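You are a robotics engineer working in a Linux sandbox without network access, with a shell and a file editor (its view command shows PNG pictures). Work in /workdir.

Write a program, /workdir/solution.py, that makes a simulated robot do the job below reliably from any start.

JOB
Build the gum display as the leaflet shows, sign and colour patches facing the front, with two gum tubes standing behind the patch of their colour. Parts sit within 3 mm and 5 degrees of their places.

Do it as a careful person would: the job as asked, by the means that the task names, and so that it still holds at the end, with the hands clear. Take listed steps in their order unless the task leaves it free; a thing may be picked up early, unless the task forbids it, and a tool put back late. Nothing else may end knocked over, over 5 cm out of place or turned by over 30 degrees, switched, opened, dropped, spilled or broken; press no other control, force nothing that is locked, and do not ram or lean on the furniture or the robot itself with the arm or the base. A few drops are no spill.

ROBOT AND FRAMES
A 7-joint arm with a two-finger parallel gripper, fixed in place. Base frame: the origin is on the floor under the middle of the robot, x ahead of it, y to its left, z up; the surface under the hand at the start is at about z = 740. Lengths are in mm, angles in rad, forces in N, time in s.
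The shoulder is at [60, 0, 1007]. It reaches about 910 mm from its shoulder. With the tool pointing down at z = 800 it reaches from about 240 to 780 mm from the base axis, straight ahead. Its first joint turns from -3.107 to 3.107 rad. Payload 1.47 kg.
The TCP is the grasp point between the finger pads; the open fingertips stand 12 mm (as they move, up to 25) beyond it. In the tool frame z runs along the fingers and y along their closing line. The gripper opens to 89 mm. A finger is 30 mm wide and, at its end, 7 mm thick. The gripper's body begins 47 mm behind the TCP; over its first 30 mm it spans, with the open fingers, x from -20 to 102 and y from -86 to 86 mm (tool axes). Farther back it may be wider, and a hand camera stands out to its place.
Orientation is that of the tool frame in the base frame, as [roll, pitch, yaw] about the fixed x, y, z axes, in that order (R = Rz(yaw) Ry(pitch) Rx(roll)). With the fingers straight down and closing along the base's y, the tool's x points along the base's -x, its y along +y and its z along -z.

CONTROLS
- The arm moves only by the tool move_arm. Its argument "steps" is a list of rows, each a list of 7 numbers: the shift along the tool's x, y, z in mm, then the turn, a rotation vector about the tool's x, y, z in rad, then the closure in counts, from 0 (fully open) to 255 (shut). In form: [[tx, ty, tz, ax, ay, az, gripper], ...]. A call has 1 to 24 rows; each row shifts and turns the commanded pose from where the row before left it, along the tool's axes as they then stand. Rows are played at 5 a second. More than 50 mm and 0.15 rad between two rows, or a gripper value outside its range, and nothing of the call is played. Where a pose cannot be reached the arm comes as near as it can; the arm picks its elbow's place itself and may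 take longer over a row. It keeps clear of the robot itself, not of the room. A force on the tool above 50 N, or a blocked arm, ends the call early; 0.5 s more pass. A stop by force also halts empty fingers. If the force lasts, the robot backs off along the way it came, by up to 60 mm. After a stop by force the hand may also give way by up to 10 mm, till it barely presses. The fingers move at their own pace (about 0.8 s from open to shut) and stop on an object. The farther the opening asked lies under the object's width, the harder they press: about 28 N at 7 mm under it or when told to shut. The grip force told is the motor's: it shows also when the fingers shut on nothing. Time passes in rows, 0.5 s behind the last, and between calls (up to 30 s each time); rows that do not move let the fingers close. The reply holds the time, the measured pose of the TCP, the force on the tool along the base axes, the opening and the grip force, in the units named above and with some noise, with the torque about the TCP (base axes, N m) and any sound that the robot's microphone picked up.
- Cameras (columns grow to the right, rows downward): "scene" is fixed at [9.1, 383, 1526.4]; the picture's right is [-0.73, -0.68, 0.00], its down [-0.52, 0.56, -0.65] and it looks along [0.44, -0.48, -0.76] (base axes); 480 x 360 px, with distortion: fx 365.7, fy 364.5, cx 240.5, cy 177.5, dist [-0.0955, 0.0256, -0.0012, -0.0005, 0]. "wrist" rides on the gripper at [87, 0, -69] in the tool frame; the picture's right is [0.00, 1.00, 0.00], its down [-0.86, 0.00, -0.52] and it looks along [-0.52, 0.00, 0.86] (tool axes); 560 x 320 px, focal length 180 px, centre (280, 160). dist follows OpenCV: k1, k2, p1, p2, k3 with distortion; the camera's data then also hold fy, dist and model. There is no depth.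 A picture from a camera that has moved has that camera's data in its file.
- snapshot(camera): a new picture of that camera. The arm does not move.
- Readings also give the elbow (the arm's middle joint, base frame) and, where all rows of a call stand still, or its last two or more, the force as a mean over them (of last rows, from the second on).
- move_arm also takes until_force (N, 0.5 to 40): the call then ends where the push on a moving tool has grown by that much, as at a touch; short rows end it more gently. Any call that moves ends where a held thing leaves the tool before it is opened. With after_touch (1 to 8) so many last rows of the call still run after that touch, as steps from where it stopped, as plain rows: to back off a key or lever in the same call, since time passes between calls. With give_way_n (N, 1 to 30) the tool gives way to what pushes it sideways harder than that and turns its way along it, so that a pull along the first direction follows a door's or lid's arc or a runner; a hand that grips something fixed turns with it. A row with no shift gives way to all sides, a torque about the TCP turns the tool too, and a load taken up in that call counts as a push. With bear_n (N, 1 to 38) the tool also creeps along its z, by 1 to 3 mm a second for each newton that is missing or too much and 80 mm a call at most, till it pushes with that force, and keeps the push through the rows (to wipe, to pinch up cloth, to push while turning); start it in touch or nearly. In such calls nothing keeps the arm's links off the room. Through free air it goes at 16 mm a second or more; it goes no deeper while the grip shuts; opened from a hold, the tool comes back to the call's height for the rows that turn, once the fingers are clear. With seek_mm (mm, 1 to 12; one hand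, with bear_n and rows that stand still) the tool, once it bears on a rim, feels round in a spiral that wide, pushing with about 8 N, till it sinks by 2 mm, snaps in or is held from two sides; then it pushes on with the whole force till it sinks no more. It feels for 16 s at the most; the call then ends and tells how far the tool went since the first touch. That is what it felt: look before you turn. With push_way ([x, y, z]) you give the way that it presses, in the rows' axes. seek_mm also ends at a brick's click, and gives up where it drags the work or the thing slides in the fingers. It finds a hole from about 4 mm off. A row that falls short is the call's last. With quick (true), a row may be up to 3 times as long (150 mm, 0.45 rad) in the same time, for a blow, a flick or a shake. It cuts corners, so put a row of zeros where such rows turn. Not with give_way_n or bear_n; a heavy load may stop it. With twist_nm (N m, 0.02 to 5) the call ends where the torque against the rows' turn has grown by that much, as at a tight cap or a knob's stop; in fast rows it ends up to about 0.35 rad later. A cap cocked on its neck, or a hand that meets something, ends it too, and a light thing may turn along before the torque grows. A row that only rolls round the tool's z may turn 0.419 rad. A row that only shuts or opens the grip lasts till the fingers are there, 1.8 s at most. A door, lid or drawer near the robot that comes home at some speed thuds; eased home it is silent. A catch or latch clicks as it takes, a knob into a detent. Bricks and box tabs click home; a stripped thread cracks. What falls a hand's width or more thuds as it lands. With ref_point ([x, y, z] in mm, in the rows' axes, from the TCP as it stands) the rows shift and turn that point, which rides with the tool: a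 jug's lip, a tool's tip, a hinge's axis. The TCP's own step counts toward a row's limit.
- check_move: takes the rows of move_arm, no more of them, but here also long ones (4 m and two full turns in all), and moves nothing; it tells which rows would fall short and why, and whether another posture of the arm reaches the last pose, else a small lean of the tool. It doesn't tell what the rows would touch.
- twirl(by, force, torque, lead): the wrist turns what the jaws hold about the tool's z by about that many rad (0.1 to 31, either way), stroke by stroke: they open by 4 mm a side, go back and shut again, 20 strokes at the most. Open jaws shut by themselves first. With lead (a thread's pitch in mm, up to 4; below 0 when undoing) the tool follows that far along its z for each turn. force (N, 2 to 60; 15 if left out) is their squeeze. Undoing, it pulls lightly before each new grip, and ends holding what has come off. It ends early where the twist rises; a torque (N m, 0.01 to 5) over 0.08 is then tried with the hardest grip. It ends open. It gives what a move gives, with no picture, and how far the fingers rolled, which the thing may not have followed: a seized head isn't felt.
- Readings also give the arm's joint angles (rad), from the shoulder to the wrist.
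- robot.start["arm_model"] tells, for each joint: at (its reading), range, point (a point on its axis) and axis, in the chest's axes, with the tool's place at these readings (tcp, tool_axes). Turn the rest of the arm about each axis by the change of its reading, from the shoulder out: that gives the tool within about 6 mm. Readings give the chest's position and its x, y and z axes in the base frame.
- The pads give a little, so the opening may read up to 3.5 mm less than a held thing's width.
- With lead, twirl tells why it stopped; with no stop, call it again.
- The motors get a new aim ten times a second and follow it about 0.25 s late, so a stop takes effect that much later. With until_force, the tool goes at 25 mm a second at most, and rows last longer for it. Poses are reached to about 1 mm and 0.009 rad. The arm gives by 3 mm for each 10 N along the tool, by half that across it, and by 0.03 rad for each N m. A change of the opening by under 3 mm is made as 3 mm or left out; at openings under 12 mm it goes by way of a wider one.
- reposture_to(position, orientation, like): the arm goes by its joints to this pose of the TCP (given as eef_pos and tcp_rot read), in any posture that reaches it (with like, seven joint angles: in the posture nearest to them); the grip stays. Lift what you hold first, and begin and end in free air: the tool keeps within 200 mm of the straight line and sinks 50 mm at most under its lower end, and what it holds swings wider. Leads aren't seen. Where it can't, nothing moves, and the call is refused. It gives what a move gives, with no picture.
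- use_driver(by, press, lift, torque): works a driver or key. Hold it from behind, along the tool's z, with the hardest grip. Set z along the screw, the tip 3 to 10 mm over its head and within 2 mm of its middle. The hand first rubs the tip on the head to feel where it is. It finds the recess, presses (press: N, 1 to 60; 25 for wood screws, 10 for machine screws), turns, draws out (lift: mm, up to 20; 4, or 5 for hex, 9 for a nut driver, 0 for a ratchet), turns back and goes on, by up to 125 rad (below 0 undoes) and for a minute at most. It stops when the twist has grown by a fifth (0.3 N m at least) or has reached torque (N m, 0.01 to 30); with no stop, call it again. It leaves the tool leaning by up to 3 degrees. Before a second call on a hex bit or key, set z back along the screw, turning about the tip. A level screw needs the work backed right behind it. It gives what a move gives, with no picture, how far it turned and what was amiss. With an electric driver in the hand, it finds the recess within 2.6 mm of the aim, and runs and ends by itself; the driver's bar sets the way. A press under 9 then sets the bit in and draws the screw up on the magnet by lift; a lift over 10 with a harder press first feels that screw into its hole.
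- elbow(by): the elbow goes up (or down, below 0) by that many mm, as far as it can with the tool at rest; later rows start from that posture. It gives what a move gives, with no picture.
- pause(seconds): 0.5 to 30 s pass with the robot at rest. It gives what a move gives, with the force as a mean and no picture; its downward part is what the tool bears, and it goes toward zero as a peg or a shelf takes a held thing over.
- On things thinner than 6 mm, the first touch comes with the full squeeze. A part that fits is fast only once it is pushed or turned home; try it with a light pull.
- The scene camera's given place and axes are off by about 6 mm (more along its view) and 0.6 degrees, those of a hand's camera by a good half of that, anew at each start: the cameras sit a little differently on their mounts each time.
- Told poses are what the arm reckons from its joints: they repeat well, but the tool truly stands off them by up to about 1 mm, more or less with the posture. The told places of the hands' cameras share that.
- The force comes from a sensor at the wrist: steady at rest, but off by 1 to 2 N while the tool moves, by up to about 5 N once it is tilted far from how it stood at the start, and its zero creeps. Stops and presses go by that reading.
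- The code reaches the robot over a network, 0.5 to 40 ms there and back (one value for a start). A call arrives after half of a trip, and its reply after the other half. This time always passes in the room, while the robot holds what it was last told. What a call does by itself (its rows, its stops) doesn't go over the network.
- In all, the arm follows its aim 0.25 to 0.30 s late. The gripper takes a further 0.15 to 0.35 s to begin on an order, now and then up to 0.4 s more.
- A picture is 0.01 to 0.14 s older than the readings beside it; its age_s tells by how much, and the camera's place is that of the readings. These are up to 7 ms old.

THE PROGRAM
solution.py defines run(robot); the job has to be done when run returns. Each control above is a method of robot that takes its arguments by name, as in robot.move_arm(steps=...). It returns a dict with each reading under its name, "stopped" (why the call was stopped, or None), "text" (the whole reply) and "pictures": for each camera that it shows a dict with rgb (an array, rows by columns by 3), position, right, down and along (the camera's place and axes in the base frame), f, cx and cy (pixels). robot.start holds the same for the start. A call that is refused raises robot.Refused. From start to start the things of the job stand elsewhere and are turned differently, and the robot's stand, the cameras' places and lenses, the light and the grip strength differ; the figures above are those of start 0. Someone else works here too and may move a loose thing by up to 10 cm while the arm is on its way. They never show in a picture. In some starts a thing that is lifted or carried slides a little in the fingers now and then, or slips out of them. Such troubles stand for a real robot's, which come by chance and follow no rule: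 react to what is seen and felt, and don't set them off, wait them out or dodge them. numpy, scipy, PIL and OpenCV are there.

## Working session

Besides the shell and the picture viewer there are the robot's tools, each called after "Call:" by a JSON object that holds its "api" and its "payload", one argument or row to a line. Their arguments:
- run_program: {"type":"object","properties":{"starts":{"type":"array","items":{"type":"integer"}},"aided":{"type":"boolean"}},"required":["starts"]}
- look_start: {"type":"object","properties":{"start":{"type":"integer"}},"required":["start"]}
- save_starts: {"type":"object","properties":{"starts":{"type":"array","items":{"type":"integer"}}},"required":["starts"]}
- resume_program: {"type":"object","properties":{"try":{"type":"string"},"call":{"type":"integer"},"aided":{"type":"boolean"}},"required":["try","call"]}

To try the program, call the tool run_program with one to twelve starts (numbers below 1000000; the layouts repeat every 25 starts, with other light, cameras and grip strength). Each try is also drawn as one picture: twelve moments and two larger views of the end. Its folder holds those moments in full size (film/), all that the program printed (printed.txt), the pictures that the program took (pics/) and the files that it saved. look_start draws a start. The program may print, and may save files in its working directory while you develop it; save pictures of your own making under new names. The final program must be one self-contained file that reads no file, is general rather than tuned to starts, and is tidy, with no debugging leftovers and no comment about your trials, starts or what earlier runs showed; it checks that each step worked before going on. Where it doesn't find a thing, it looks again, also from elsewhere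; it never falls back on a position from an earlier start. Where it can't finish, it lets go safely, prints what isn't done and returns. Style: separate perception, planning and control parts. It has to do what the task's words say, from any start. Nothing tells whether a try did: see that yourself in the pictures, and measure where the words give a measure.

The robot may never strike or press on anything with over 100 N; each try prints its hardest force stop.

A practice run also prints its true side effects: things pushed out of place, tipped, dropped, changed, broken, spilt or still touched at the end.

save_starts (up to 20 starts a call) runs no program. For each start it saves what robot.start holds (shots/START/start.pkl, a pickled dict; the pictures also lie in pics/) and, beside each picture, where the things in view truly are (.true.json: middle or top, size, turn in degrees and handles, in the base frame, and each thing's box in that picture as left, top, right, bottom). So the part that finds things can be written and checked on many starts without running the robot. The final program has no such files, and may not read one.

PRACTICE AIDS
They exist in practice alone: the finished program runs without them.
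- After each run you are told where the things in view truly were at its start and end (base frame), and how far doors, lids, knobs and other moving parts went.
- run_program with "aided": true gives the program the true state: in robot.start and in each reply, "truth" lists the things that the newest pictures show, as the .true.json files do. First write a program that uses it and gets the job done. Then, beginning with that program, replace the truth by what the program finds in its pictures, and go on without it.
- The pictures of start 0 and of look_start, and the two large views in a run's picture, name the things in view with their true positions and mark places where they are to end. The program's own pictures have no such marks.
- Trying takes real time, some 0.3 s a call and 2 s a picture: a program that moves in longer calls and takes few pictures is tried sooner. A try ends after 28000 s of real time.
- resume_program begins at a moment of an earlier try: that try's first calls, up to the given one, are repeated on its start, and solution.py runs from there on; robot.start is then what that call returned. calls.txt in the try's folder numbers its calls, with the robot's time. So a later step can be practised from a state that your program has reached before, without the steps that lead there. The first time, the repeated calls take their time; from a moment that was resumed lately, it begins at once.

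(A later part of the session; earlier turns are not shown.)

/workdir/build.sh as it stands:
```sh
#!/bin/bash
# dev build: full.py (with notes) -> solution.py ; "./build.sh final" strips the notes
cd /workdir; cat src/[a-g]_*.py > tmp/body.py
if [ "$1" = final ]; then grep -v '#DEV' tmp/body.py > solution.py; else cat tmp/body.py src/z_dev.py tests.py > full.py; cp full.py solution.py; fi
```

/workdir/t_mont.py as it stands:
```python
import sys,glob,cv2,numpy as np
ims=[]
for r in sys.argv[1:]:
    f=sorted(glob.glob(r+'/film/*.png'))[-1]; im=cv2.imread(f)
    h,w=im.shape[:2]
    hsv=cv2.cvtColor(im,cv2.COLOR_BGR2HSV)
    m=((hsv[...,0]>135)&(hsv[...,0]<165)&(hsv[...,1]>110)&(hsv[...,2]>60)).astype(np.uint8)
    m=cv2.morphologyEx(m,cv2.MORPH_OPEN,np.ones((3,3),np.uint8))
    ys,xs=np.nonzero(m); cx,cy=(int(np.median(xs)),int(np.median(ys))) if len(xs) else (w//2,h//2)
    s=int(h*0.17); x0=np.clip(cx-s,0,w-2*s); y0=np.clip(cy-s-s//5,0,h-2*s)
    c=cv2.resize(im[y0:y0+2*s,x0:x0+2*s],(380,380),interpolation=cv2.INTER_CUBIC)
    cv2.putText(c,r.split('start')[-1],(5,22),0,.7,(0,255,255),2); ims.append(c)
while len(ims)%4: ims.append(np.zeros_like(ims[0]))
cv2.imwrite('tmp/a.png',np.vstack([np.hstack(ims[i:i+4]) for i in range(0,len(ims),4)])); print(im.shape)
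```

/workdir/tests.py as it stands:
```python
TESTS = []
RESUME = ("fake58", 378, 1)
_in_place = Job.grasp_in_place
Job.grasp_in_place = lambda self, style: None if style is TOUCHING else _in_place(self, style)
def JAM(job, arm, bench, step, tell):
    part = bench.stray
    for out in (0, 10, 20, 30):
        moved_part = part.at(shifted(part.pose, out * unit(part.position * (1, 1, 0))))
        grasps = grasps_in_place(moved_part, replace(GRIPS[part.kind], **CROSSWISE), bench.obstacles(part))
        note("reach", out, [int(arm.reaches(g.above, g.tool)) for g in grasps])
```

View /workdir/tmp/a.png

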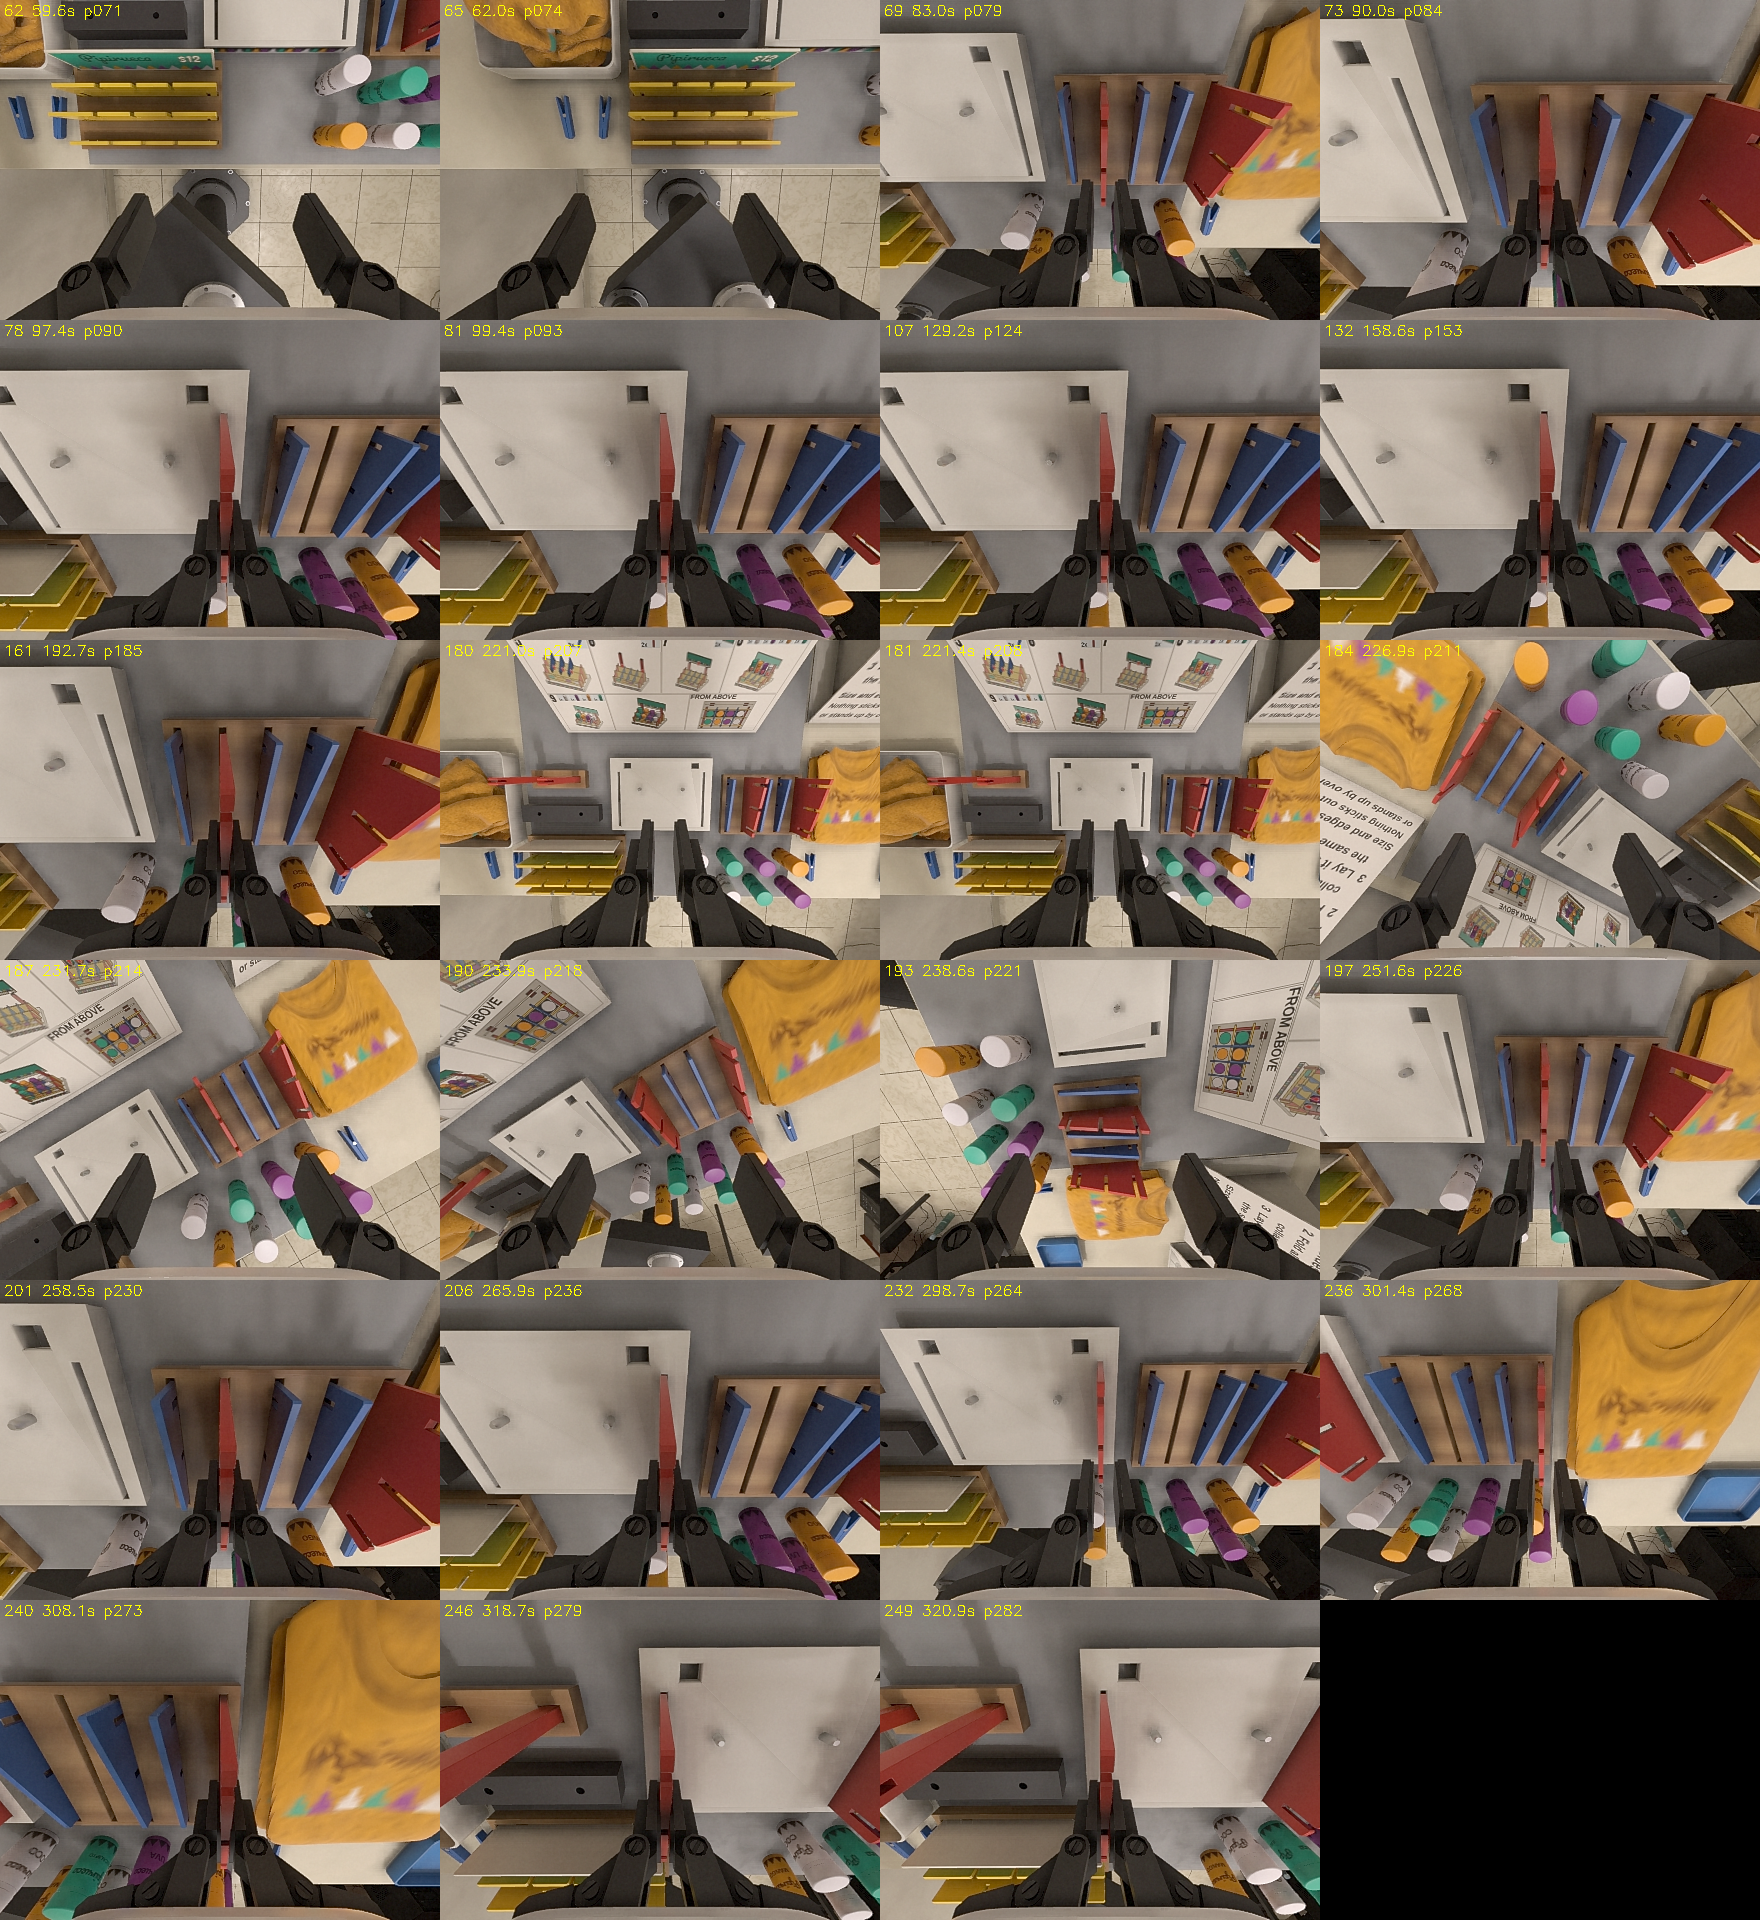

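```bash
cd /workdir; export OMP_NUM_THREADS=1 OPENBLAS_NUM_THREADS=1; echo 'TESTS = []' > tests.py; ./build.sh final; python3 t_unused.py; grep -n "note(\|DEV\|open(" solution.py; awk 'length>120' solution.py; python3 -c "import ast;ast.parse(open('solution.py').read())"; cp solution.py tmp/final_079.py; rm -rf tmp/src_079; cp -r src tmp/src_079; diff tmp/final_076.py solution.py
```

```text
once: ['__len__']
UNDEFINED top self
UNDEFINED top points
UNDEFINED top up
UNDEFINED top normals
UNDEFINED top levels
1320c1320
< # Changes to a grip: for taking a part between close neighbours, and for pressing on its top
---
> # Changes to a grip: for taking a part between close neighbours, and for pressing on its top, also from afar
1322a1323
> CROSSWISE = dict(TOUCHING, spots=(0,), spins=(np.pi / 2,), leans=(0.15, -0.15, 0.3, -0.3))
2702c2703
<             if not (seen and home) and not self.press_home():
---
>             if not (seen and home) and not self.press_home(seen):
2714,2716c2715,2720
<     def press_home(self):
<         """Presses on the top of the part that was let go; False if the top isn't where it belongs."""
<         arm, bench, grasp = self.arm, self.bench, self.grasp_in_place(TOUCHING)
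---
>     def press_home(self, seen):
>         """Presses on the top of the part that was let go; False if the top isn't where it belongs.
> 
>         Where the hand can't get at the top, what was seen of the part has to do."""
>         arm, bench = self.arm, self.bench
>         grasp = self.grasp_in_place(TOUCHING) or self.grasp_in_place(CROSSWISE)
2718c2722
<             return False
---
>             return seen
```

Call:
{"api": "run_program", "payload": {
  "starts": [1060,1061,1062,1063,1064,1065,1066,1067,1068,1069,1077,1083]
}}

```text
start 1060: the program ran to its end; ended at 1028 s after 666 calls; force stops 0; side effects: none; picture: runs/079_start1060/film.png
truly, at the start (base frame, mm): side panel middle [684.0, 210.0, 802.0], turned -45.0 degrees; side panel middle [764.0, 130.0, 802.0], turned -45.0 degrees; step block middle [373.0, 492.0, 763.0], turned -45.0 degrees; low wall middle [264.0, 344.0, 776.0], turned -45.0 degrees; medium wall middle [317.0, 398.0, 785.0], turned -45.0 degrees; tall wall middle [291.0, 371.0, 790.0], turned -45.0 degrees; lane divider middle [657.0, 237.0, 777.0], turned -45.0 degrees; lane divider middle [711.0, 183.0, 777.0], turned -45.0 degrees; lane divider middle [737.0, 156.0, 777.0], turned -45.0 degrees; sign post middle [399.0, 576.0, 820.0], turned -45.0 degrees; sign post middle [456.0, 520.0, 820.0], turned -45.0 degrees; header sign middle [344.0, 425.0, 789.0], turned -45.0 degrees; teal gum tube middle [570.0, 149.0, 787.0], turned -10.0 degrees; teal gum tube middle [570.0, 52.0, 787.0], turned -61.0 degrees; orange gum tube middle [666.0, 52.0, 787.0], turned 24.0 degrees; orange gum tube middle [474.0, 149.0, 787.0], turned -95.0 degrees
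truly, at the end (base frame, mm): side panel middle [625.0, 286.0, 806.0], turned -45.0 degrees; side panel middle [491.0, 421.0, 806.0], turned -45.0 degrees; step block middle [575.0, 370.0, 785.0], turned -45.0 degrees; low wall middle [524.0, 319.0, 794.0], turned -45.0 degrees; medium wall middle [558.0, 353.0, 803.0], turned -45.0 degrees; tall wall middle [592.0, 387.0, 808.0], turned -45.0 degrees; lane divider middle [525.0, 387.0, 825.0], turned -45.0 degrees; lane divider middle [558.0, 353.0, 825.0], turned -45.0 degrees; lane divider middle [592.0, 319.0, 825.0], turned -45.0 degrees; sign post middle [559.0, 460.0, 824.0], turned -46.0 degrees; sign post middle [665.0, 354.0, 824.0], turned -45.0 degrees; header sign middle [612.0, 407.0, 898.0], turned -45.0 degrees; teal gum tube middle [525.0, 420.0, 837.0], turned 62.0 degrees; teal gum tube middle [491.0, 385.0, 809.0], turned -21.0 degrees; orange gum tube middle [525.0, 352.0, 809.0], turned 99.0 degrees; orange gum tube middle [558.0, 386.0, 837.0], turned -25.0 degrees
The display is built and stocked.

start 1061: the program ran to its end; ended at 977 s after 637 calls; force stops 0; side effects: none; picture: runs/079_start1061/film.png
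truly, at the start (base frame, mm): side panel middle [482.0, -285.0, 802.0], turned -90.0 degrees; side panel middle [482.0, -399.0, 802.0], turned -90.0 degrees; step block middle [462.0, 134.0, 763.0], turned -90.0 degrees; low wall middle [280.0, 107.0, 776.0], turned -90.0 degrees; medium wall middle [356.0, 107.0, 785.0], turned -90.0 degrees; tall wall middle [318.0, 107.0, 790.0], turned -90.0 degrees; lane divider middle [482.0, -247.0, 777.0], turned -90.0 degrees; lane divider middle [482.0, -323.0, 777.0], turned -90.0 degrees; lane divider middle [482.0, -361.0, 777.0], turned -90.0 degrees; sign post middle [540.0, 175.0, 820.0], turned -90.0 degrees; sign post middle [540.0, 95.0, 820.0], turned -90.0 degrees; header sign middle [394.0, 107.0, 789.0], turned -90.0 degrees; teal gum tube middle [358.0, -248.0, 787.0], turned -55.0 degrees; teal gum tube middle [290.0, -316.0, 787.0], turned -106.0 degrees; orange gum tube middle [358.0, -384.0, 787.0], turned -21.0 degrees; orange gum tube middle [290.0, -180.0, 787.0], turned -140.0 degrees
truly, at the end (base frame, mm): side panel middle [494.0, -190.0, 806.0], turned -90.0 degrees; side panel middle [494.0, 0.0, 806.0], turned -90.0 degrees; step block middle [518.0, -96.0, 785.0], turned -90.0 degrees; low wall middle [446.0, -95.0, 794.0], turned -90.0 degrees; medium wall middle [494.0, -95.0, 803.0], turned -90.0 degrees; tall wall middle [542.0, -95.0, 808.0], turned -90.0 degrees; lane divider middle [494.0, -47.0, 825.0], turned -90.0 degrees; lane divider middle [494.0, -95.0, 825.0], turned -90.0 degrees; lane divider middle [494.0, -143.0, 825.0], turned -90.0 degrees; sign post middle [571.0, -20.0, 824.0], turned -90.0 degrees; sign post middle [570.0, -170.0, 824.0], turned -90.0 degrees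; header sign middle [570.0, -95.0, 898.0], turned -90.0 degrees; teal gum tube middle [518.0, -24.0, 837.0], turned -6.0 degrees; teal gum tube middle [470.0, -24.0, 809.0], turned -59.0 degrees; orange gum tube middle [470.0, -71.0, 809.0], turned 61.0 degrees; orange gum tube middle [518.0, -71.0, 837.0], turned -65.0 degrees
The display is built and stocked.

start 1062: the program ran to its end; ended at 1039 s after 683 calls; force stops 0; side effects: none; picture: runs/079_start1062/film.png
truly, at the start (base frame, mm): side panel middle [482.0, -285.0, 802.0], turned -90.0 degrees; side panel middle [482.0, -399.0, 802.0], turned -90.0 degrees; step block middle [462.0, 134.0, 763.0], turned -90.0 degrees; low wall middle [280.0, 107.0, 776.0], turned -90.0 degrees; medium wall middle [356.0, 107.0, 785.0], turned -90.0 degrees; tall wall middle [318.0, 107.0, 790.0], turned -90.0 degrees; lane divider middle [482.0, -247.0, 777.0], turned -90.0 degrees; lane divider middle [482.0, -323.0, 777.0], turned -90.0 degrees; lane divider middle [482.0, -361.0, 777.0], turned -90.0 degrees; sign post middle [540.0, 175.0, 820.0], turned -90.0 degrees; sign post middle [540.0, 95.0, 820.0], turned -90.0 degrees; header sign middle [394.0, 107.0, 789.0], turned -90.0 degrees; teal gum tube middle [358.0, -248.0, 787.0], turned -55.0 degrees; teal gum tube middle [290.0, -316.0, 787.0], turned -106.0 degrees; orange gum tube middle [358.0, -384.0, 787.0], turned -21.0 degrees; orange gum tube middle [290.0, -180.0, 787.0], turned -140.0 degrees
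truly, at the end (base frame, mm): side panel middle [494.0, -190.0, 806.0], turned -90.0 degrees; side panel middle [495.0, 0.0, 806.0], turned -90.0 degrees; step block middle [518.0, -95.0, 785.0], turned -90.0 degrees; low wall middle [446.0, -95.0, 794.0], turned -90.0 degrees; medium wall middle [494.0, -95.0, 803.0], turned -90.0 degrees; tall wall middle [542.0, -95.0, 808.0], turned -90.0 degrees; lane divider middle [494.0, -47.0, 825.0], turned -90.0 degrees; lane divider middle [494.0, -95.0, 825.0], turned -90.0 degrees; lane divider middle [494.0, -142.0, 825.0], turned -90.0 degrees; sign post middle [571.0, -20.0, 824.0], turned -90.0 degrees; sign post middle [571.0, -170.0, 824.0], turned -90.0 degrees; header sign middle [571.0, -95.0, 898.0], turned -90.0 degrees; teal gum tube middle [518.0, -24.0, 837.0], turned 23.0 degrees; teal gum tube middle [470.0, -24.0, 809.0], turned -58.0 degrees; orange gum tube middle [469.0, -71.0, 809.0], turned 61.0 degrees; orange gum tube middle [518.0, -72.0, 837.0], turned -65.0 degrees
The display is built and stocked.

start 1063: the program ran to its end; ended at 1044 s after 669 calls; force stops 0; side effects: none; picture: runs/079_start1063/film.png
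truly, at the start (base frame, mm): side panel middle [648.0, 104.0, 802.0], turned -45.0 degrees; side panel middle [729.0, 23.0, 802.0], turned -45.0 degrees; step block middle [338.0, 386.0, 763.0], turned -45.0 degrees; low wall middle [228.0, 238.0, 776.0], turned -45.0 degrees; medium wall middle [282.0, 292.0, 785.0], turned -45.0 degrees; tall wall middle [255.0, 265.0, 790.0], turned -45.0 degrees; lane divider middle [622.0, 131.0, 777.0], turned -45.0 degrees; lane divider middle [675.0, 77.0, 777.0], turned -45.0 degrees; lane divider middle [702.0, 50.0, 777.0], turned -45.0 degrees; sign post middle [364.0, 470.0, 820.0], turned -45.0 degrees; sign post middle [421.0, 414.0, 820.0], turned -45.0 degrees; header sign middle [309.0, 319.0, 789.0], turned -45.0 degrees; teal gum tube middle [526.0, 45.0, 787.0], turned 136.0 degrees; teal gum tube middle [535.0, -54.0, 787.0], turned -61.0 degrees; orange gum tube middle [631.0, -54.0, 787.0], turned 24.0 degrees; orange gum tube middle [438.0, 43.0, 787.0], turned -95.0 degrees
truly, at the end (base frame, mm): side panel middle [591.0, 180.0, 806.0], turned -45.0 degrees; side panel middle [456.0, 315.0, 806.0], turned -45.0 degrees; step block middle [540.0, 264.0, 785.0], turned -45.0 degrees; low wall middle [490.0, 213.0, 794.0], turned -45.0 degrees; medium wall middle [524.0, 248.0, 803.0], turned -45.0 degrees; tall wall middle [558.0, 282.0, 808.0], turned -45.0 degrees; lane divider middle [490.0, 281.0, 825.0], turned -45.0 degrees; lane divider middle [524.0, 248.0, 825.0], turned -45.0 degrees; lane divider middle [558.0, 214.0, 825.0], turned -45.0 degrees; sign post middle [524.0, 354.0, 824.0], turned -45.0 degrees; sign post middle [630.0, 248.0, 824.0], turned -45.0 degrees; header sign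 middle [577.0, 301.0, 898.0], turned -45.0 degrees; teal gum tube middle [490.0, 314.0, 837.0], turned -113.0 degrees; teal gum tube middle [456.0, 279.0, 809.0], turned -10.0 degrees; orange gum tube middle [491.0, 246.0, 809.0], turned 109.0 degrees; orange gum tube middle [525.0, 280.0, 837.0], turned -13.0 degrees
The display is built and stocked.

start 1064: the program ran to its end; ended at 963 s after 636 calls; force stops 0; side effects: none; picture: runs/079_start1064/film.png
truly, at the start (base frame, mm): side panel middle [578.0, 245.0, 802.0], turned -45.0 degrees; side panel middle [658.0, 165.0, 802.0], turned -45.0 degrees; step block middle [267.0, 528.0, 763.0], turned -45.0 degrees; low wall middle [158.0, 380.0, 776.0], turned -45.0 degrees; medium wall middle [211.0, 433.0, 785.0], turned -45.0 degrees; tall wall middle [184.0, 407.0, 790.0], turned -45.0 degrees; lane divider middle [551.0, 272.0, 777.0], turned -45.0 degrees; lane divider middle [605.0, 219.0, 777.0], turned -45.0 degrees; lane divider middle [631.0, 192.0, 777.0], turned -45.0 degrees; sign post middle [293.0, 612.0, 820.0], turned -45.0 degrees; sign post middle [350.0, 555.0, 820.0], turned -45.0 degrees; header sign middle [238.0, 460.0, 789.0], turned -45.0 degrees; teal gum tube middle [464.0, 184.0, 787.0], turned -10.0 degrees; teal gum tube middle [464.0, 88.0, 787.0], turned -61.0 degrees; orange gum tube middle [560.0, 88.0, 787.0], turned 24.0 degrees; orange gum tube middle [356.0, 198.0, 787.0], turned -28.0 degrees
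truly, at the end (base frame, mm): side panel middle [519.0, 322.0, 806.0], turned -45.0 degrees; side panel middle [385.0, 456.0, 806.0], turned -45.0 degrees; step block middle [469.0, 406.0, 785.0], turned -45.0 degrees; low wall middle [418.0, 355.0, 794.0], turned -45.0 degrees; medium wall middle [452.0, 389.0, 803.0], turned -45.0 degrees; tall wall middle [486.0, 423.0, 808.0], turned -45.0 degrees; lane divider middle [419.0, 422.0, 825.0], turned -45.0 degrees; lane divider middle [452.0, 389.0, 825.0], turned -45.0 degrees; lane divider middle [486.0, 355.0, 825.0], turned -45.0 degrees; sign post middle [453.0, 496.0, 824.0], turned -45.0 degrees; sign post middle [559.0, 390.0, 824.0], turned -44.0 degrees; header sign middle [506.0, 443.0, 898.0], turned -45.0 degrees; teal gum tube middle [419.0, 456.0, 837.0], turned 56.0 degrees; teal gum tube middle [385.0, 422.0, 809.0], turned -27.0 degrees; orange gum tube middle [418.0, 388.0, 809.0], turned 94.0 degrees; orange gum tube middle [452.0, 422.0, 837.0], turned 31.0 degrees
step block: it slipped out of the fingers
The display is built and stocked.

start 1065: the program ran to its end; ended at 1013 s after 683 calls; force stops 0; side effects: none; picture: runs/079_start1065/film.png
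truly, at the start (base frame, mm): side panel middle [648.0, 104.0, 802.0], turned -45.0 degrees; side panel middle [729.0, 23.0, 802.0], turned -45.0 degrees; step block middle [338.0, 386.0, 763.0], turned -45.0 degrees; low wall middle [228.0, 238.0, 776.0], turned -45.0 degrees; medium wall middle [282.0, 292.0, 785.0], turned -45.0 degrees; tall wall middle [255.0, 265.0, 790.0], turned -45.0 degrees; lane divider middle [622.0, 131.0, 777.0], turned -45.0 degrees; lane divider middle [675.0, 77.0, 777.0], turned -45.0 degrees; lane divider middle [702.0, 50.0, 777.0], turned -45.0 degrees; sign post middle [364.0, 470.0, 820.0], turned -45.0 degrees; sign post middle [421.0, 414.0, 820.0], turned -45.0 degrees; header sign middle [309.0, 319.0, 789.0], turned -45.0 degrees; teal gum tube middle [535.0, 43.0, 787.0], turned -10.0 degrees; teal gum tube middle [535.0, -54.0, 787.0], turned -61.0 degrees; orange gum tube middle [631.0, -54.0, 787.0], turned 24.0 degrees; orange gum tube middle [438.0, 43.0, 787.0], turned -95.0 degrees
truly, at the end (base frame, mm): side panel middle [590.0, 180.0, 806.0], turned -45.0 degrees; side panel middle [456.0, 314.0, 806.0], turned -45.0 degrees; step block middle [541.0, 264.0, 785.0], turned -45.0 degrees; low wall middle [489.0, 213.0, 794.0], turned -45.0 degrees; medium wall middle [523.0, 247.0, 803.0], turned -45.0 degrees; tall wall middle [557.0, 281.0, 808.0], turned -45.0 degrees; lane divider middle [489.0, 281.0, 825.0], turned -45.0 degrees; lane divider middle [523.0, 247.0, 825.0], turned -45.0 degrees; lane divider middle [556.0, 213.0, 825.0], turned -45.0 degrees; sign post middle [524.0, 354.0, 824.0], turned -45.0 degrees; sign post middle [630.0, 248.0, 824.0], turned -45.0 degrees; header sign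 middle [577.0, 301.0, 898.0], turned -45.0 degrees; teal gum tube middle [489.0, 313.0, 837.0], turned 74.0 degrees; teal gum tube middle [455.0, 280.0, 809.0], turned -10.0 degrees; orange gum tube middle [489.0, 246.0, 809.0], turned 109.0 degrees; orange gum tube middle [523.0, 281.0, 837.0], turned -13.0 degrees
The display is built and stocked.

start 1066: the program ran to its end; ended at 1412 s after 886 calls; force stops 0; side effects: none; picture: runs/079_start1066/film.png
truly, at the start (base frame, mm): side panel middle [482.0, -335.0, 802.0], turned -90.0 degrees; side panel middle [482.0, -449.0, 802.0], turned -90.0 degrees; step block middle [435.0, 82.0, 763.0], turned 93.0 degrees; low wall middle [280.0, 57.0, 776.0], turned -90.0 degrees; medium wall middle [356.0, 57.0, 785.0], turned -90.0 degrees; tall wall middle [318.0, 57.0, 790.0], turned -90.0 degrees; lane divider middle [482.0, -297.0, 777.0], turned -90.0 degrees; lane divider middle [482.0, -373.0, 777.0], turned -90.0 degrees; lane divider middle [482.0, -411.0, 777.0], turned -90.0 degrees; sign post middle [540.0, 125.0, 820.0], turned -90.0 degrees; sign post middle [540.0, 45.0, 820.0], turned -90.0 degrees; header sign middle [394.0, 57.0, 789.0], turned -90.0 degrees; teal gum tube middle [358.0, -298.0, 787.0], turned -55.0 degrees; teal gum tube middle [290.0, -366.0, 787.0], turned -106.0 degrees; orange gum tube middle [358.0, -434.0, 787.0], turned -21.0 degrees; orange gum tube middle [298.0, -216.0, 787.0], turned 124.0 degrees
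truly, at the end (base frame, mm): side panel middle [495.0, -240.0, 806.0], turned -90.0 degrees; side panel middle [495.0, -50.0, 806.0], turned -90.0 degrees; step block middle [520.0, -146.0, 785.0], turned 90.0 degrees; low wall middle [447.0, -146.0, 794.0], turned -90.0 degrees; medium wall middle [495.0, -146.0, 803.0], turned -90.0 degrees; tall wall middle [543.0, -146.0, 808.0], turned -90.0 degrees; lane divider middle [495.0, -98.0, 825.0], turned -90.0 degrees; lane divider middle [495.0, -146.0, 825.0], turned -90.0 degrees; lane divider middle [495.0, -193.0, 825.0], turned -90.0 degrees; sign post middle [571.0, -70.0, 824.0], turned -90.0 degrees; sign post middle [571.0, -220.0, 824.0], turned -90.0 degrees; header sign middle [571.0, -145.0, 898.0], turned -90.0 degrees; teal gum tube middle [518.0, -75.0, 837.0], turned 27.0 degrees; teal gum tube middle [471.0, -74.0, 809.0], turned -88.0 degrees; orange gum tube middle [471.0, -122.0, 809.0], turned 64.0 degrees; orange gum tube middle [518.0, -123.0, 837.0], turned -158.0 degrees
step block: it had to be moved before it could be taken the right way
teal gum tube: it slipped out of the fingers
teal gum tube: it had to be moved before it could be taken the right way
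The display is built and stocked.

start 1067: the program ran to its end; ended at 967 s after 649 calls; force stops 0; side effects: none; picture: runs/079_start1067/film.png
truly, at the start (base frame, mm): side panel middle [578.0, 245.0, 802.0], turned -45.0 degrees; side panel middle [658.0, 165.0, 802.0], turned -45.0 degrees; step block middle [267.0, 528.0, 763.0], turned -45.0 degrees; low wall middle [158.0, 380.0, 776.0], turned -45.0 degrees; medium wall middle [211.0, 433.0, 785.0], turned -45.0 degrees; tall wall middle [184.0, 407.0, 790.0], turned -45.0 degrees; lane divider middle [551.0, 272.0, 777.0], turned -45.0 degrees; lane divider middle [605.0, 219.0, 777.0], turned -45.0 degrees; lane divider middle [631.0, 192.0, 777.0], turned -45.0 degrees; sign post middle [293.0, 612.0, 820.0], turned -45.0 degrees; sign post middle [350.0, 555.0, 820.0], turned -45.0 degrees; header sign middle [238.0, 460.0, 789.0], turned -45.0 degrees; teal gum tube middle [464.0, 184.0, 787.0], turned -10.0 degrees; teal gum tube middle [464.0, 88.0, 787.0], turned -61.0 degrees; orange gum tube middle [560.0, 88.0, 787.0], turned 24.0 degrees; orange gum tube middle [368.0, 184.0, 787.0], turned -95.0 degrees
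truly, at the end (base frame, mm): side panel middle [519.0, 321.0, 806.0], turned -45.0 degrees; side panel middle [385.0, 456.0, 806.0], turned -45.0 degrees; step block middle [469.0, 405.0, 785.0], turned -45.0 degrees; low wall middle [418.0, 354.0, 794.0], turned -45.0 degrees; medium wall middle [452.0, 388.0, 803.0], turned -45.0 degrees; tall wall middle [486.0, 422.0, 808.0], turned -45.0 degrees; lane divider middle [419.0, 422.0, 825.0], turned -45.0 degrees; lane divider middle [452.0, 388.0, 825.0], turned -45.0 degrees; lane divider middle [486.0, 354.0, 825.0], turned -45.0 degrees; sign post middle [453.0, 495.0, 824.0], turned -45.0 degrees; sign post middle [559.0, 389.0, 824.0], turned -45.0 degrees; header sign middle [506.0, 442.0, 898.0], turned -45.0 degrees; teal gum tube middle [419.0, 455.0, 837.0], turned 57.0 degrees; teal gum tube middle [384.0, 421.0, 809.0], turned -27.0 degrees; orange gum tube middle [418.0, 387.0, 809.0], turned 94.0 degrees; orange gum tube middle [452.0, 422.0, 837.0], turned -34.0 degrees
The display is built and stocked.

start 1068: the program ran to its end; ended at 960 s after 624 calls; force stops 0; side effects: none; picture: runs/079_start1068/film.png
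truly, at the start (base frame, mm): side panel middle [578.0, 245.0, 802.0], turned -45.0 degrees; side panel middle [658.0, 165.0, 802.0], turned -45.0 degrees; step block middle [267.0, 528.0, 763.0], turned -45.0 degrees; low wall middle [158.0, 380.0, 776.0], turned -45.0 degrees; medium wall middle [211.0, 433.0, 785.0], turned -45.0 degrees; tall wall middle [184.0, 407.0, 790.0], turned -45.0 degrees; lane divider middle [551.0, 272.0, 777.0], turned -45.0 degrees; lane divider middle [605.0, 219.0, 777.0], turned -45.0 degrees; lane divider middle [631.0, 192.0, 777.0], turned -45.0 degrees; sign post middle [293.0, 612.0, 820.0], turned -45.0 degrees; sign post middle [350.0, 555.0, 820.0], turned -45.0 degrees; header sign middle [238.0, 460.0, 789.0], turned -45.0 degrees; teal gum tube middle [464.0, 184.0, 787.0], turned -10.0 degrees; teal gum tube middle [454.0, 76.0, 787.0], turned -119.0 degrees; orange gum tube middle [560.0, 88.0, 787.0], turned 24.0 degrees; orange gum tube middle [368.0, 184.0, 787.0], turned -95.0 degrees
truly, at the end (base frame, mm): side panel middle [519.0, 321.0, 806.0], turned -45.0 degrees; side panel middle [385.0, 456.0, 806.0], turned -45.0 degrees; step block middle [469.0, 406.0, 785.0], turned -45.0 degrees; low wall middle [418.0, 354.0, 794.0], turned -45.0 degrees; medium wall middle [452.0, 388.0, 803.0], turned -45.0 degrees; tall wall middle [486.0, 422.0, 808.0], turned -45.0 degrees; lane divider middle [418.0, 422.0, 825.0], turned -45.0 degrees; lane divider middle [452.0, 388.0, 825.0], turned -45.0 degrees; lane divider middle [486.0, 354.0, 825.0], turned -45.0 degrees; sign post middle [453.0, 495.0, 824.0], turned -45.0 degrees; sign post middle [559.0, 389.0, 824.0], turned -45.0 degrees; header sign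 middle [506.0, 443.0, 898.0], turned -45.0 degrees; teal gum tube middle [418.0, 454.0, 837.0], turned 56.0 degrees; teal gum tube middle [384.0, 421.0, 809.0], turned -84.0 degrees; orange gum tube middle [418.0, 388.0, 809.0], turned 94.0 degrees; orange gum tube middle [452.0, 421.0, 837.0], turned -34.0 degrees
The display is built and stocked.

start 1069: the program ran to its end; ended at 956 s after 701 calls; force stops 0; side effects: none; picture: runs/079_start1069/film.png
truly, at the start (base frame, mm): side panel middle [719.0, 175.0, 802.0], turned -45.0 degrees; side panel middle [800.0, 94.0, 802.0], turned -45.0 degrees; step block middle [409.0, 457.0, 763.0], turned -45.0 degrees; low wall middle [299.0, 309.0, 776.0], turned -45.0 degrees; medium wall middle [353.0, 363.0, 785.0], turned -45.0 degrees; tall wall middle [326.0, 336.0, 790.0], turned -45.0 degrees; lane divider middle [692.0, 202.0, 777.0], turned -45.0 degrees; lane divider middle [746.0, 148.0, 777.0], turned -45.0 degrees; lane divider middle [773.0, 121.0, 777.0], turned -45.0 degrees; sign post middle [435.0, 541.0, 820.0], turned -45.0 degrees; sign post middle [491.0, 484.0, 820.0], turned -45.0 degrees; header sign middle [380.0, 390.0, 789.0], turned -45.0 degrees; teal gum tube middle [605.0, 113.0, 787.0], turned -10.0 degrees; teal gum tube middle [605.0, 17.0, 787.0], turned -61.0 degrees; orange gum tube middle [708.0, 36.0, 787.0], turned 34.0 degrees; orange gum tube middle [509.0, 113.0, 787.0], turned -95.0 degrees
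truly, at the end (base frame, mm): side panel middle [661.0, 251.0, 806.0], turned -45.0 degrees; side panel middle [527.0, 386.0, 806.0], turned -45.0 degrees; step block middle [610.0, 335.0, 785.0], turned -45.0 degrees; low wall middle [560.0, 285.0, 794.0], turned -45.0 degrees; medium wall middle [594.0, 318.0, 803.0], turned -45.0 degrees; tall wall middle [628.0, 352.0, 808.0], turned -45.0 degrees; lane divider middle [561.0, 352.0, 825.0], turned -45.0 degrees; lane divider middle [594.0, 318.0, 825.0], turned -46.0 degrees; lane divider middle [627.0, 285.0, 825.0], turned -45.0 degrees; sign post middle [595.0, 425.0, 824.0], turned -45.0 degrees; sign post middle [701.0, 319.0, 824.0], turned -45.0 degrees; header sign middle [648.0, 372.0, 898.0], turned -45.0 degrees; teal gum tube middle [561.0, 385.0, 837.0], turned 39.0 degrees; teal gum tube middle [527.0, 351.0, 809.0], turned -18.0 degrees; orange gum tube middle [559.0, 318.0, 809.0], turned 110.0 degrees; orange gum tube middle [594.0, 352.0, 837.0], turned -20.0 degrees
The display is built and stocked.

start 1077: the program ran to its end; ended at 1190 s after 784 calls; force stops 0; side effects: none; picture: runs/079_start1077/film.png
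truly, at the start (base frame, mm): side panel middle [648.0, 245.0, 802.0], turned -45.0 degrees; side panel middle [729.0, 165.0, 802.0], turned -45.0 degrees; step block middle [338.0, 528.0, 763.0], turned -45.0 degrees; low wall middle [228.0, 380.0, 776.0], turned -45.0 degrees; medium wall middle [282.0, 434.0, 785.0], turned -45.0 degrees; tall wall middle [255.0, 407.0, 790.0], turned -45.0 degrees; lane divider middle [621.0, 272.0, 777.0], turned -45.0 degrees; lane divider middle [675.0, 219.0, 777.0], turned -45.0 degrees; lane divider middle [702.0, 192.0, 777.0], turned -45.0 degrees; sign post middle [364.0, 612.0, 820.0], turned -45.0 degrees; sign post middle [421.0, 555.0, 820.0], turned -45.0 degrees; header sign middle [309.0, 460.0, 789.0], turned -45.0 degrees; teal gum tube middle [528.0, 197.0, 787.0], turned -129.0 degrees; teal gum tube middle [535.0, 88.0, 787.0], turned -61.0 degrees; orange gum tube middle [616.0, 86.0, 787.0], turned -138.0 degrees; orange gum tube middle [438.0, 184.0, 787.0], turned -95.0 degrees
truly, at the end (base frame, mm): side panel middle [590.0, 321.0, 806.0], turned -45.0 degrees; side panel middle [456.0, 456.0, 806.0], turned -45.0 degrees; step block middle [540.0, 406.0, 785.0], turned -45.0 degrees; low wall middle [489.0, 354.0, 794.0], turned -45.0 degrees; medium wall middle [523.0, 388.0, 803.0], turned -45.0 degrees; tall wall middle [557.0, 422.0, 808.0], turned -45.0 degrees; lane divider middle [489.0, 422.0, 825.0], turned -45.0 degrees; lane divider middle [522.0, 388.0, 825.0], turned -45.0 degrees; lane divider middle [556.0, 354.0, 825.0], turned -45.0 degrees; sign post middle [524.0, 495.0, 824.0], turned -45.0 degrees; sign post middle [630.0, 389.0, 824.0], turned -45.0 degrees; header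 sign middle [577.0, 443.0, 898.0], turned -45.0 degrees; teal gum tube middle [489.0, 456.0, 837.0], turned -5.0 degrees; teal gum tube middle [455.0, 422.0, 809.0], turned -22.0 degrees; orange gum tube middle [489.0, 388.0, 809.0], turned -95.0 degrees; orange gum tube middle [522.0, 422.0, 837.0], turned -29.0 degrees
step block: the fingers did not close on it
step block: it slipped out of the fingers
step block: it had to be moved before it could be taken the right way
The display is built and stocked.

start 1083: the program ran to its end; ended at 1084 s after 712 calls; force stops 0; side effects: none; picture: runs/079_start1083/film.png
truly, at the start (base frame, mm): side panel middle [613.0, 281.0, 802.0], turned -45.0 degrees; side panel middle [694.0, 200.0, 802.0], turned -45.0 degrees; step block middle [303.0, 563.0, 763.0], turned -45.0 degrees; low wall middle [193.0, 415.0, 776.0], turned -45.0 degrees; medium wall middle [247.0, 469.0, 785.0], turned -45.0 degrees; tall wall middle [220.0, 442.0, 790.0], turned -45.0 degrees; lane divider middle [586.0, 308.0, 777.0], turned -45.0 degrees; lane divider middle [640.0, 254.0, 777.0], turned -45.0 degrees; lane divider middle [667.0, 227.0, 777.0], turned -45.0 degrees; sign post middle [329.0, 647.0, 820.0], turned -45.0 degrees; sign post middle [385.0, 591.0, 820.0], turned -45.0 degrees; header sign middle [274.0, 496.0, 789.0], turned -45.0 degrees; teal gum tube middle [499.0, 219.0, 787.0], turned -10.0 degrees; teal gum tube middle [499.0, 123.0, 787.0], turned -61.0 degrees; orange gum tube middle [595.0, 123.0, 787.0], turned 24.0 degrees; orange gum tube middle [385.0, 216.0, 787.0], turned 87.0 degrees
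truly, at the end (base frame, mm): side panel middle [555.0, 357.0, 806.0], turned -45.0 degrees; side panel middle [420.0, 491.0, 806.0], turned -45.0 degrees; step block middle [505.0, 442.0, 785.0], turned -45.0 degrees; low wall middle [453.0, 390.0, 794.0], turned -45.0 degrees; medium wall middle [487.0, 424.0, 803.0], turned -45.0 degrees; tall wall middle [521.0, 458.0, 808.0], turned -45.0 degrees; lane divider middle [453.0, 458.0, 825.0], turned -45.0 degrees; lane divider middle [487.0, 424.0, 825.0], turned -45.0 degrees; lane divider middle [520.0, 390.0, 825.0], turned -45.0 degrees; sign post middle [488.0, 531.0, 824.0], turned -45.0 degrees; sign post middle [594.0, 425.0, 824.0], turned -45.0 degrees; header sign middle [541.0, 478.0, 898.0], turned -45.0 degrees; teal gum tube middle [453.0, 491.0, 837.0], turned 59.0 degrees; teal gum tube middle [419.0, 456.0, 809.0], turned -31.0 degrees; orange gum tube middle [453.0, 423.0, 809.0], turned 92.0 degrees; orange gum tube middle [487.0, 457.0, 837.0], turned 145.0 degrees
teal gum tube: it slipped out of the fingers
The display is built and stocked.
```

```bash
cd /workdir; python3 t_mont.py runs/079_start*
```

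```text
(400, 640, 3)
```

View /workdir/tmp/a.png

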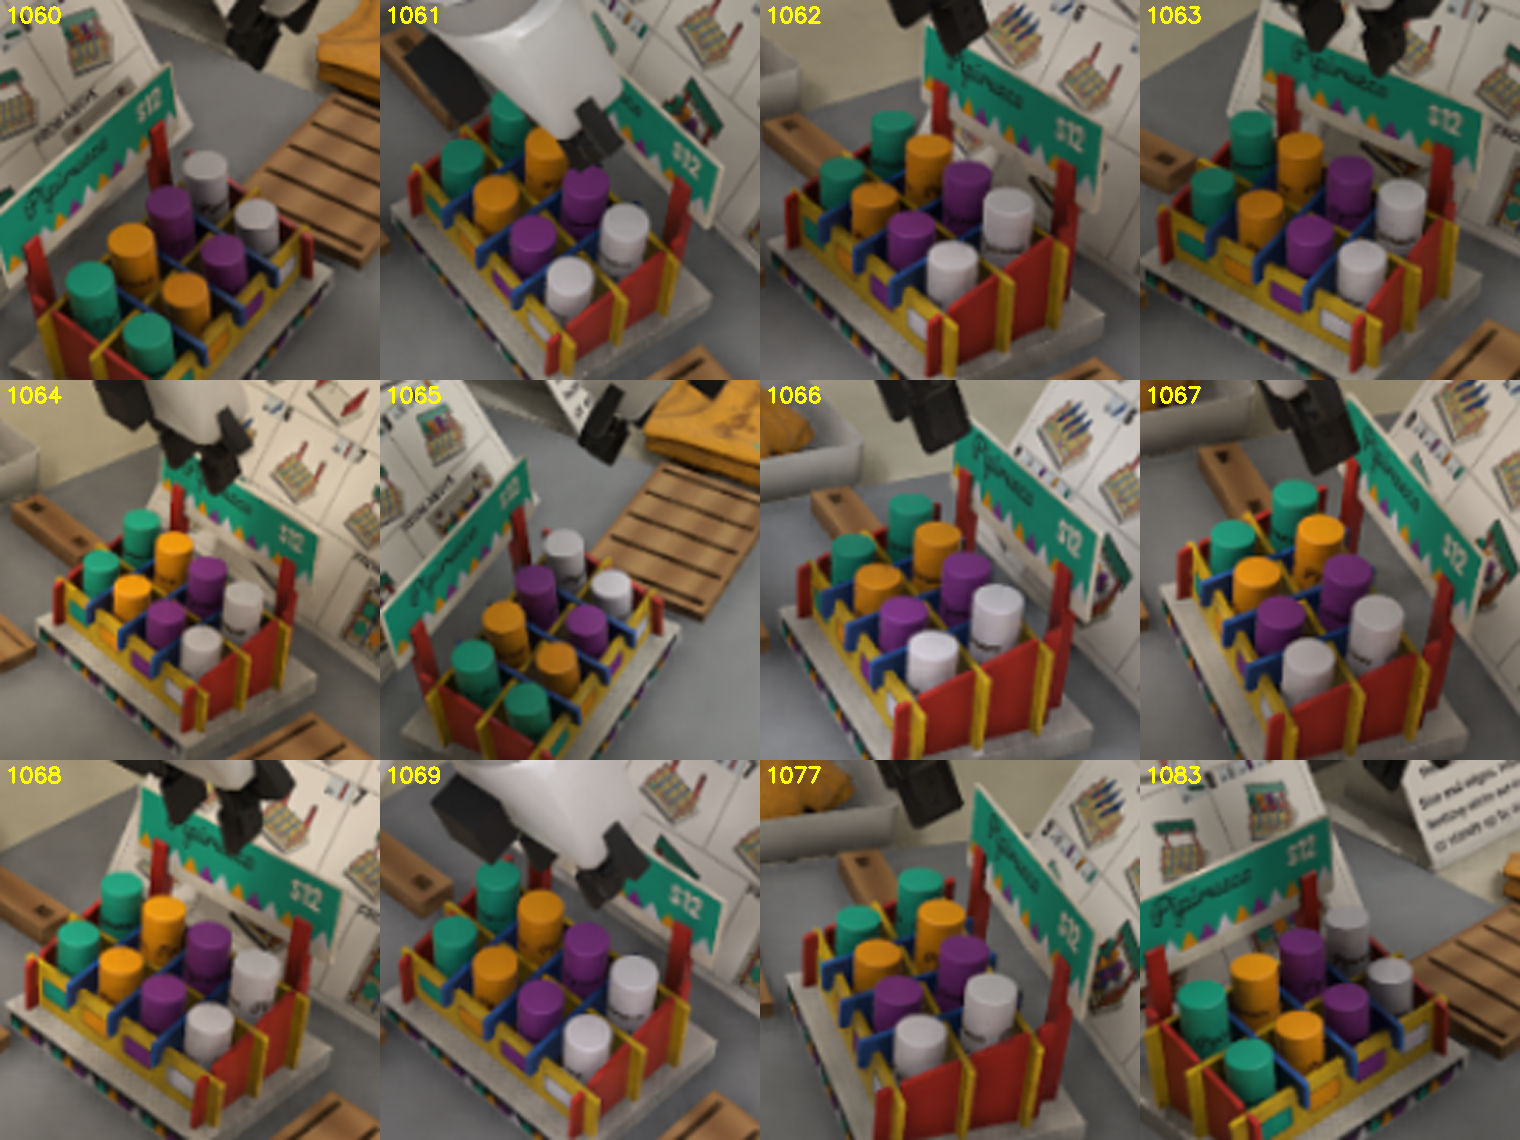

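```bash
cd /workdir && cmp solution.py tmp/final_079.py && echo same && wc -l solution.py && ls -d runs/079_*
```

```text
same
2771 solution.py
runs/079_start1060
runs/079_start1061
runs/079_start1062
runs/079_start1063
runs/079_start1064
runs/079_start1065
runs/079_start1066
runs/079_start1067
runs/079_start1068
runs/079_start1069
runs/079_start1077
runs/079_start1083
```

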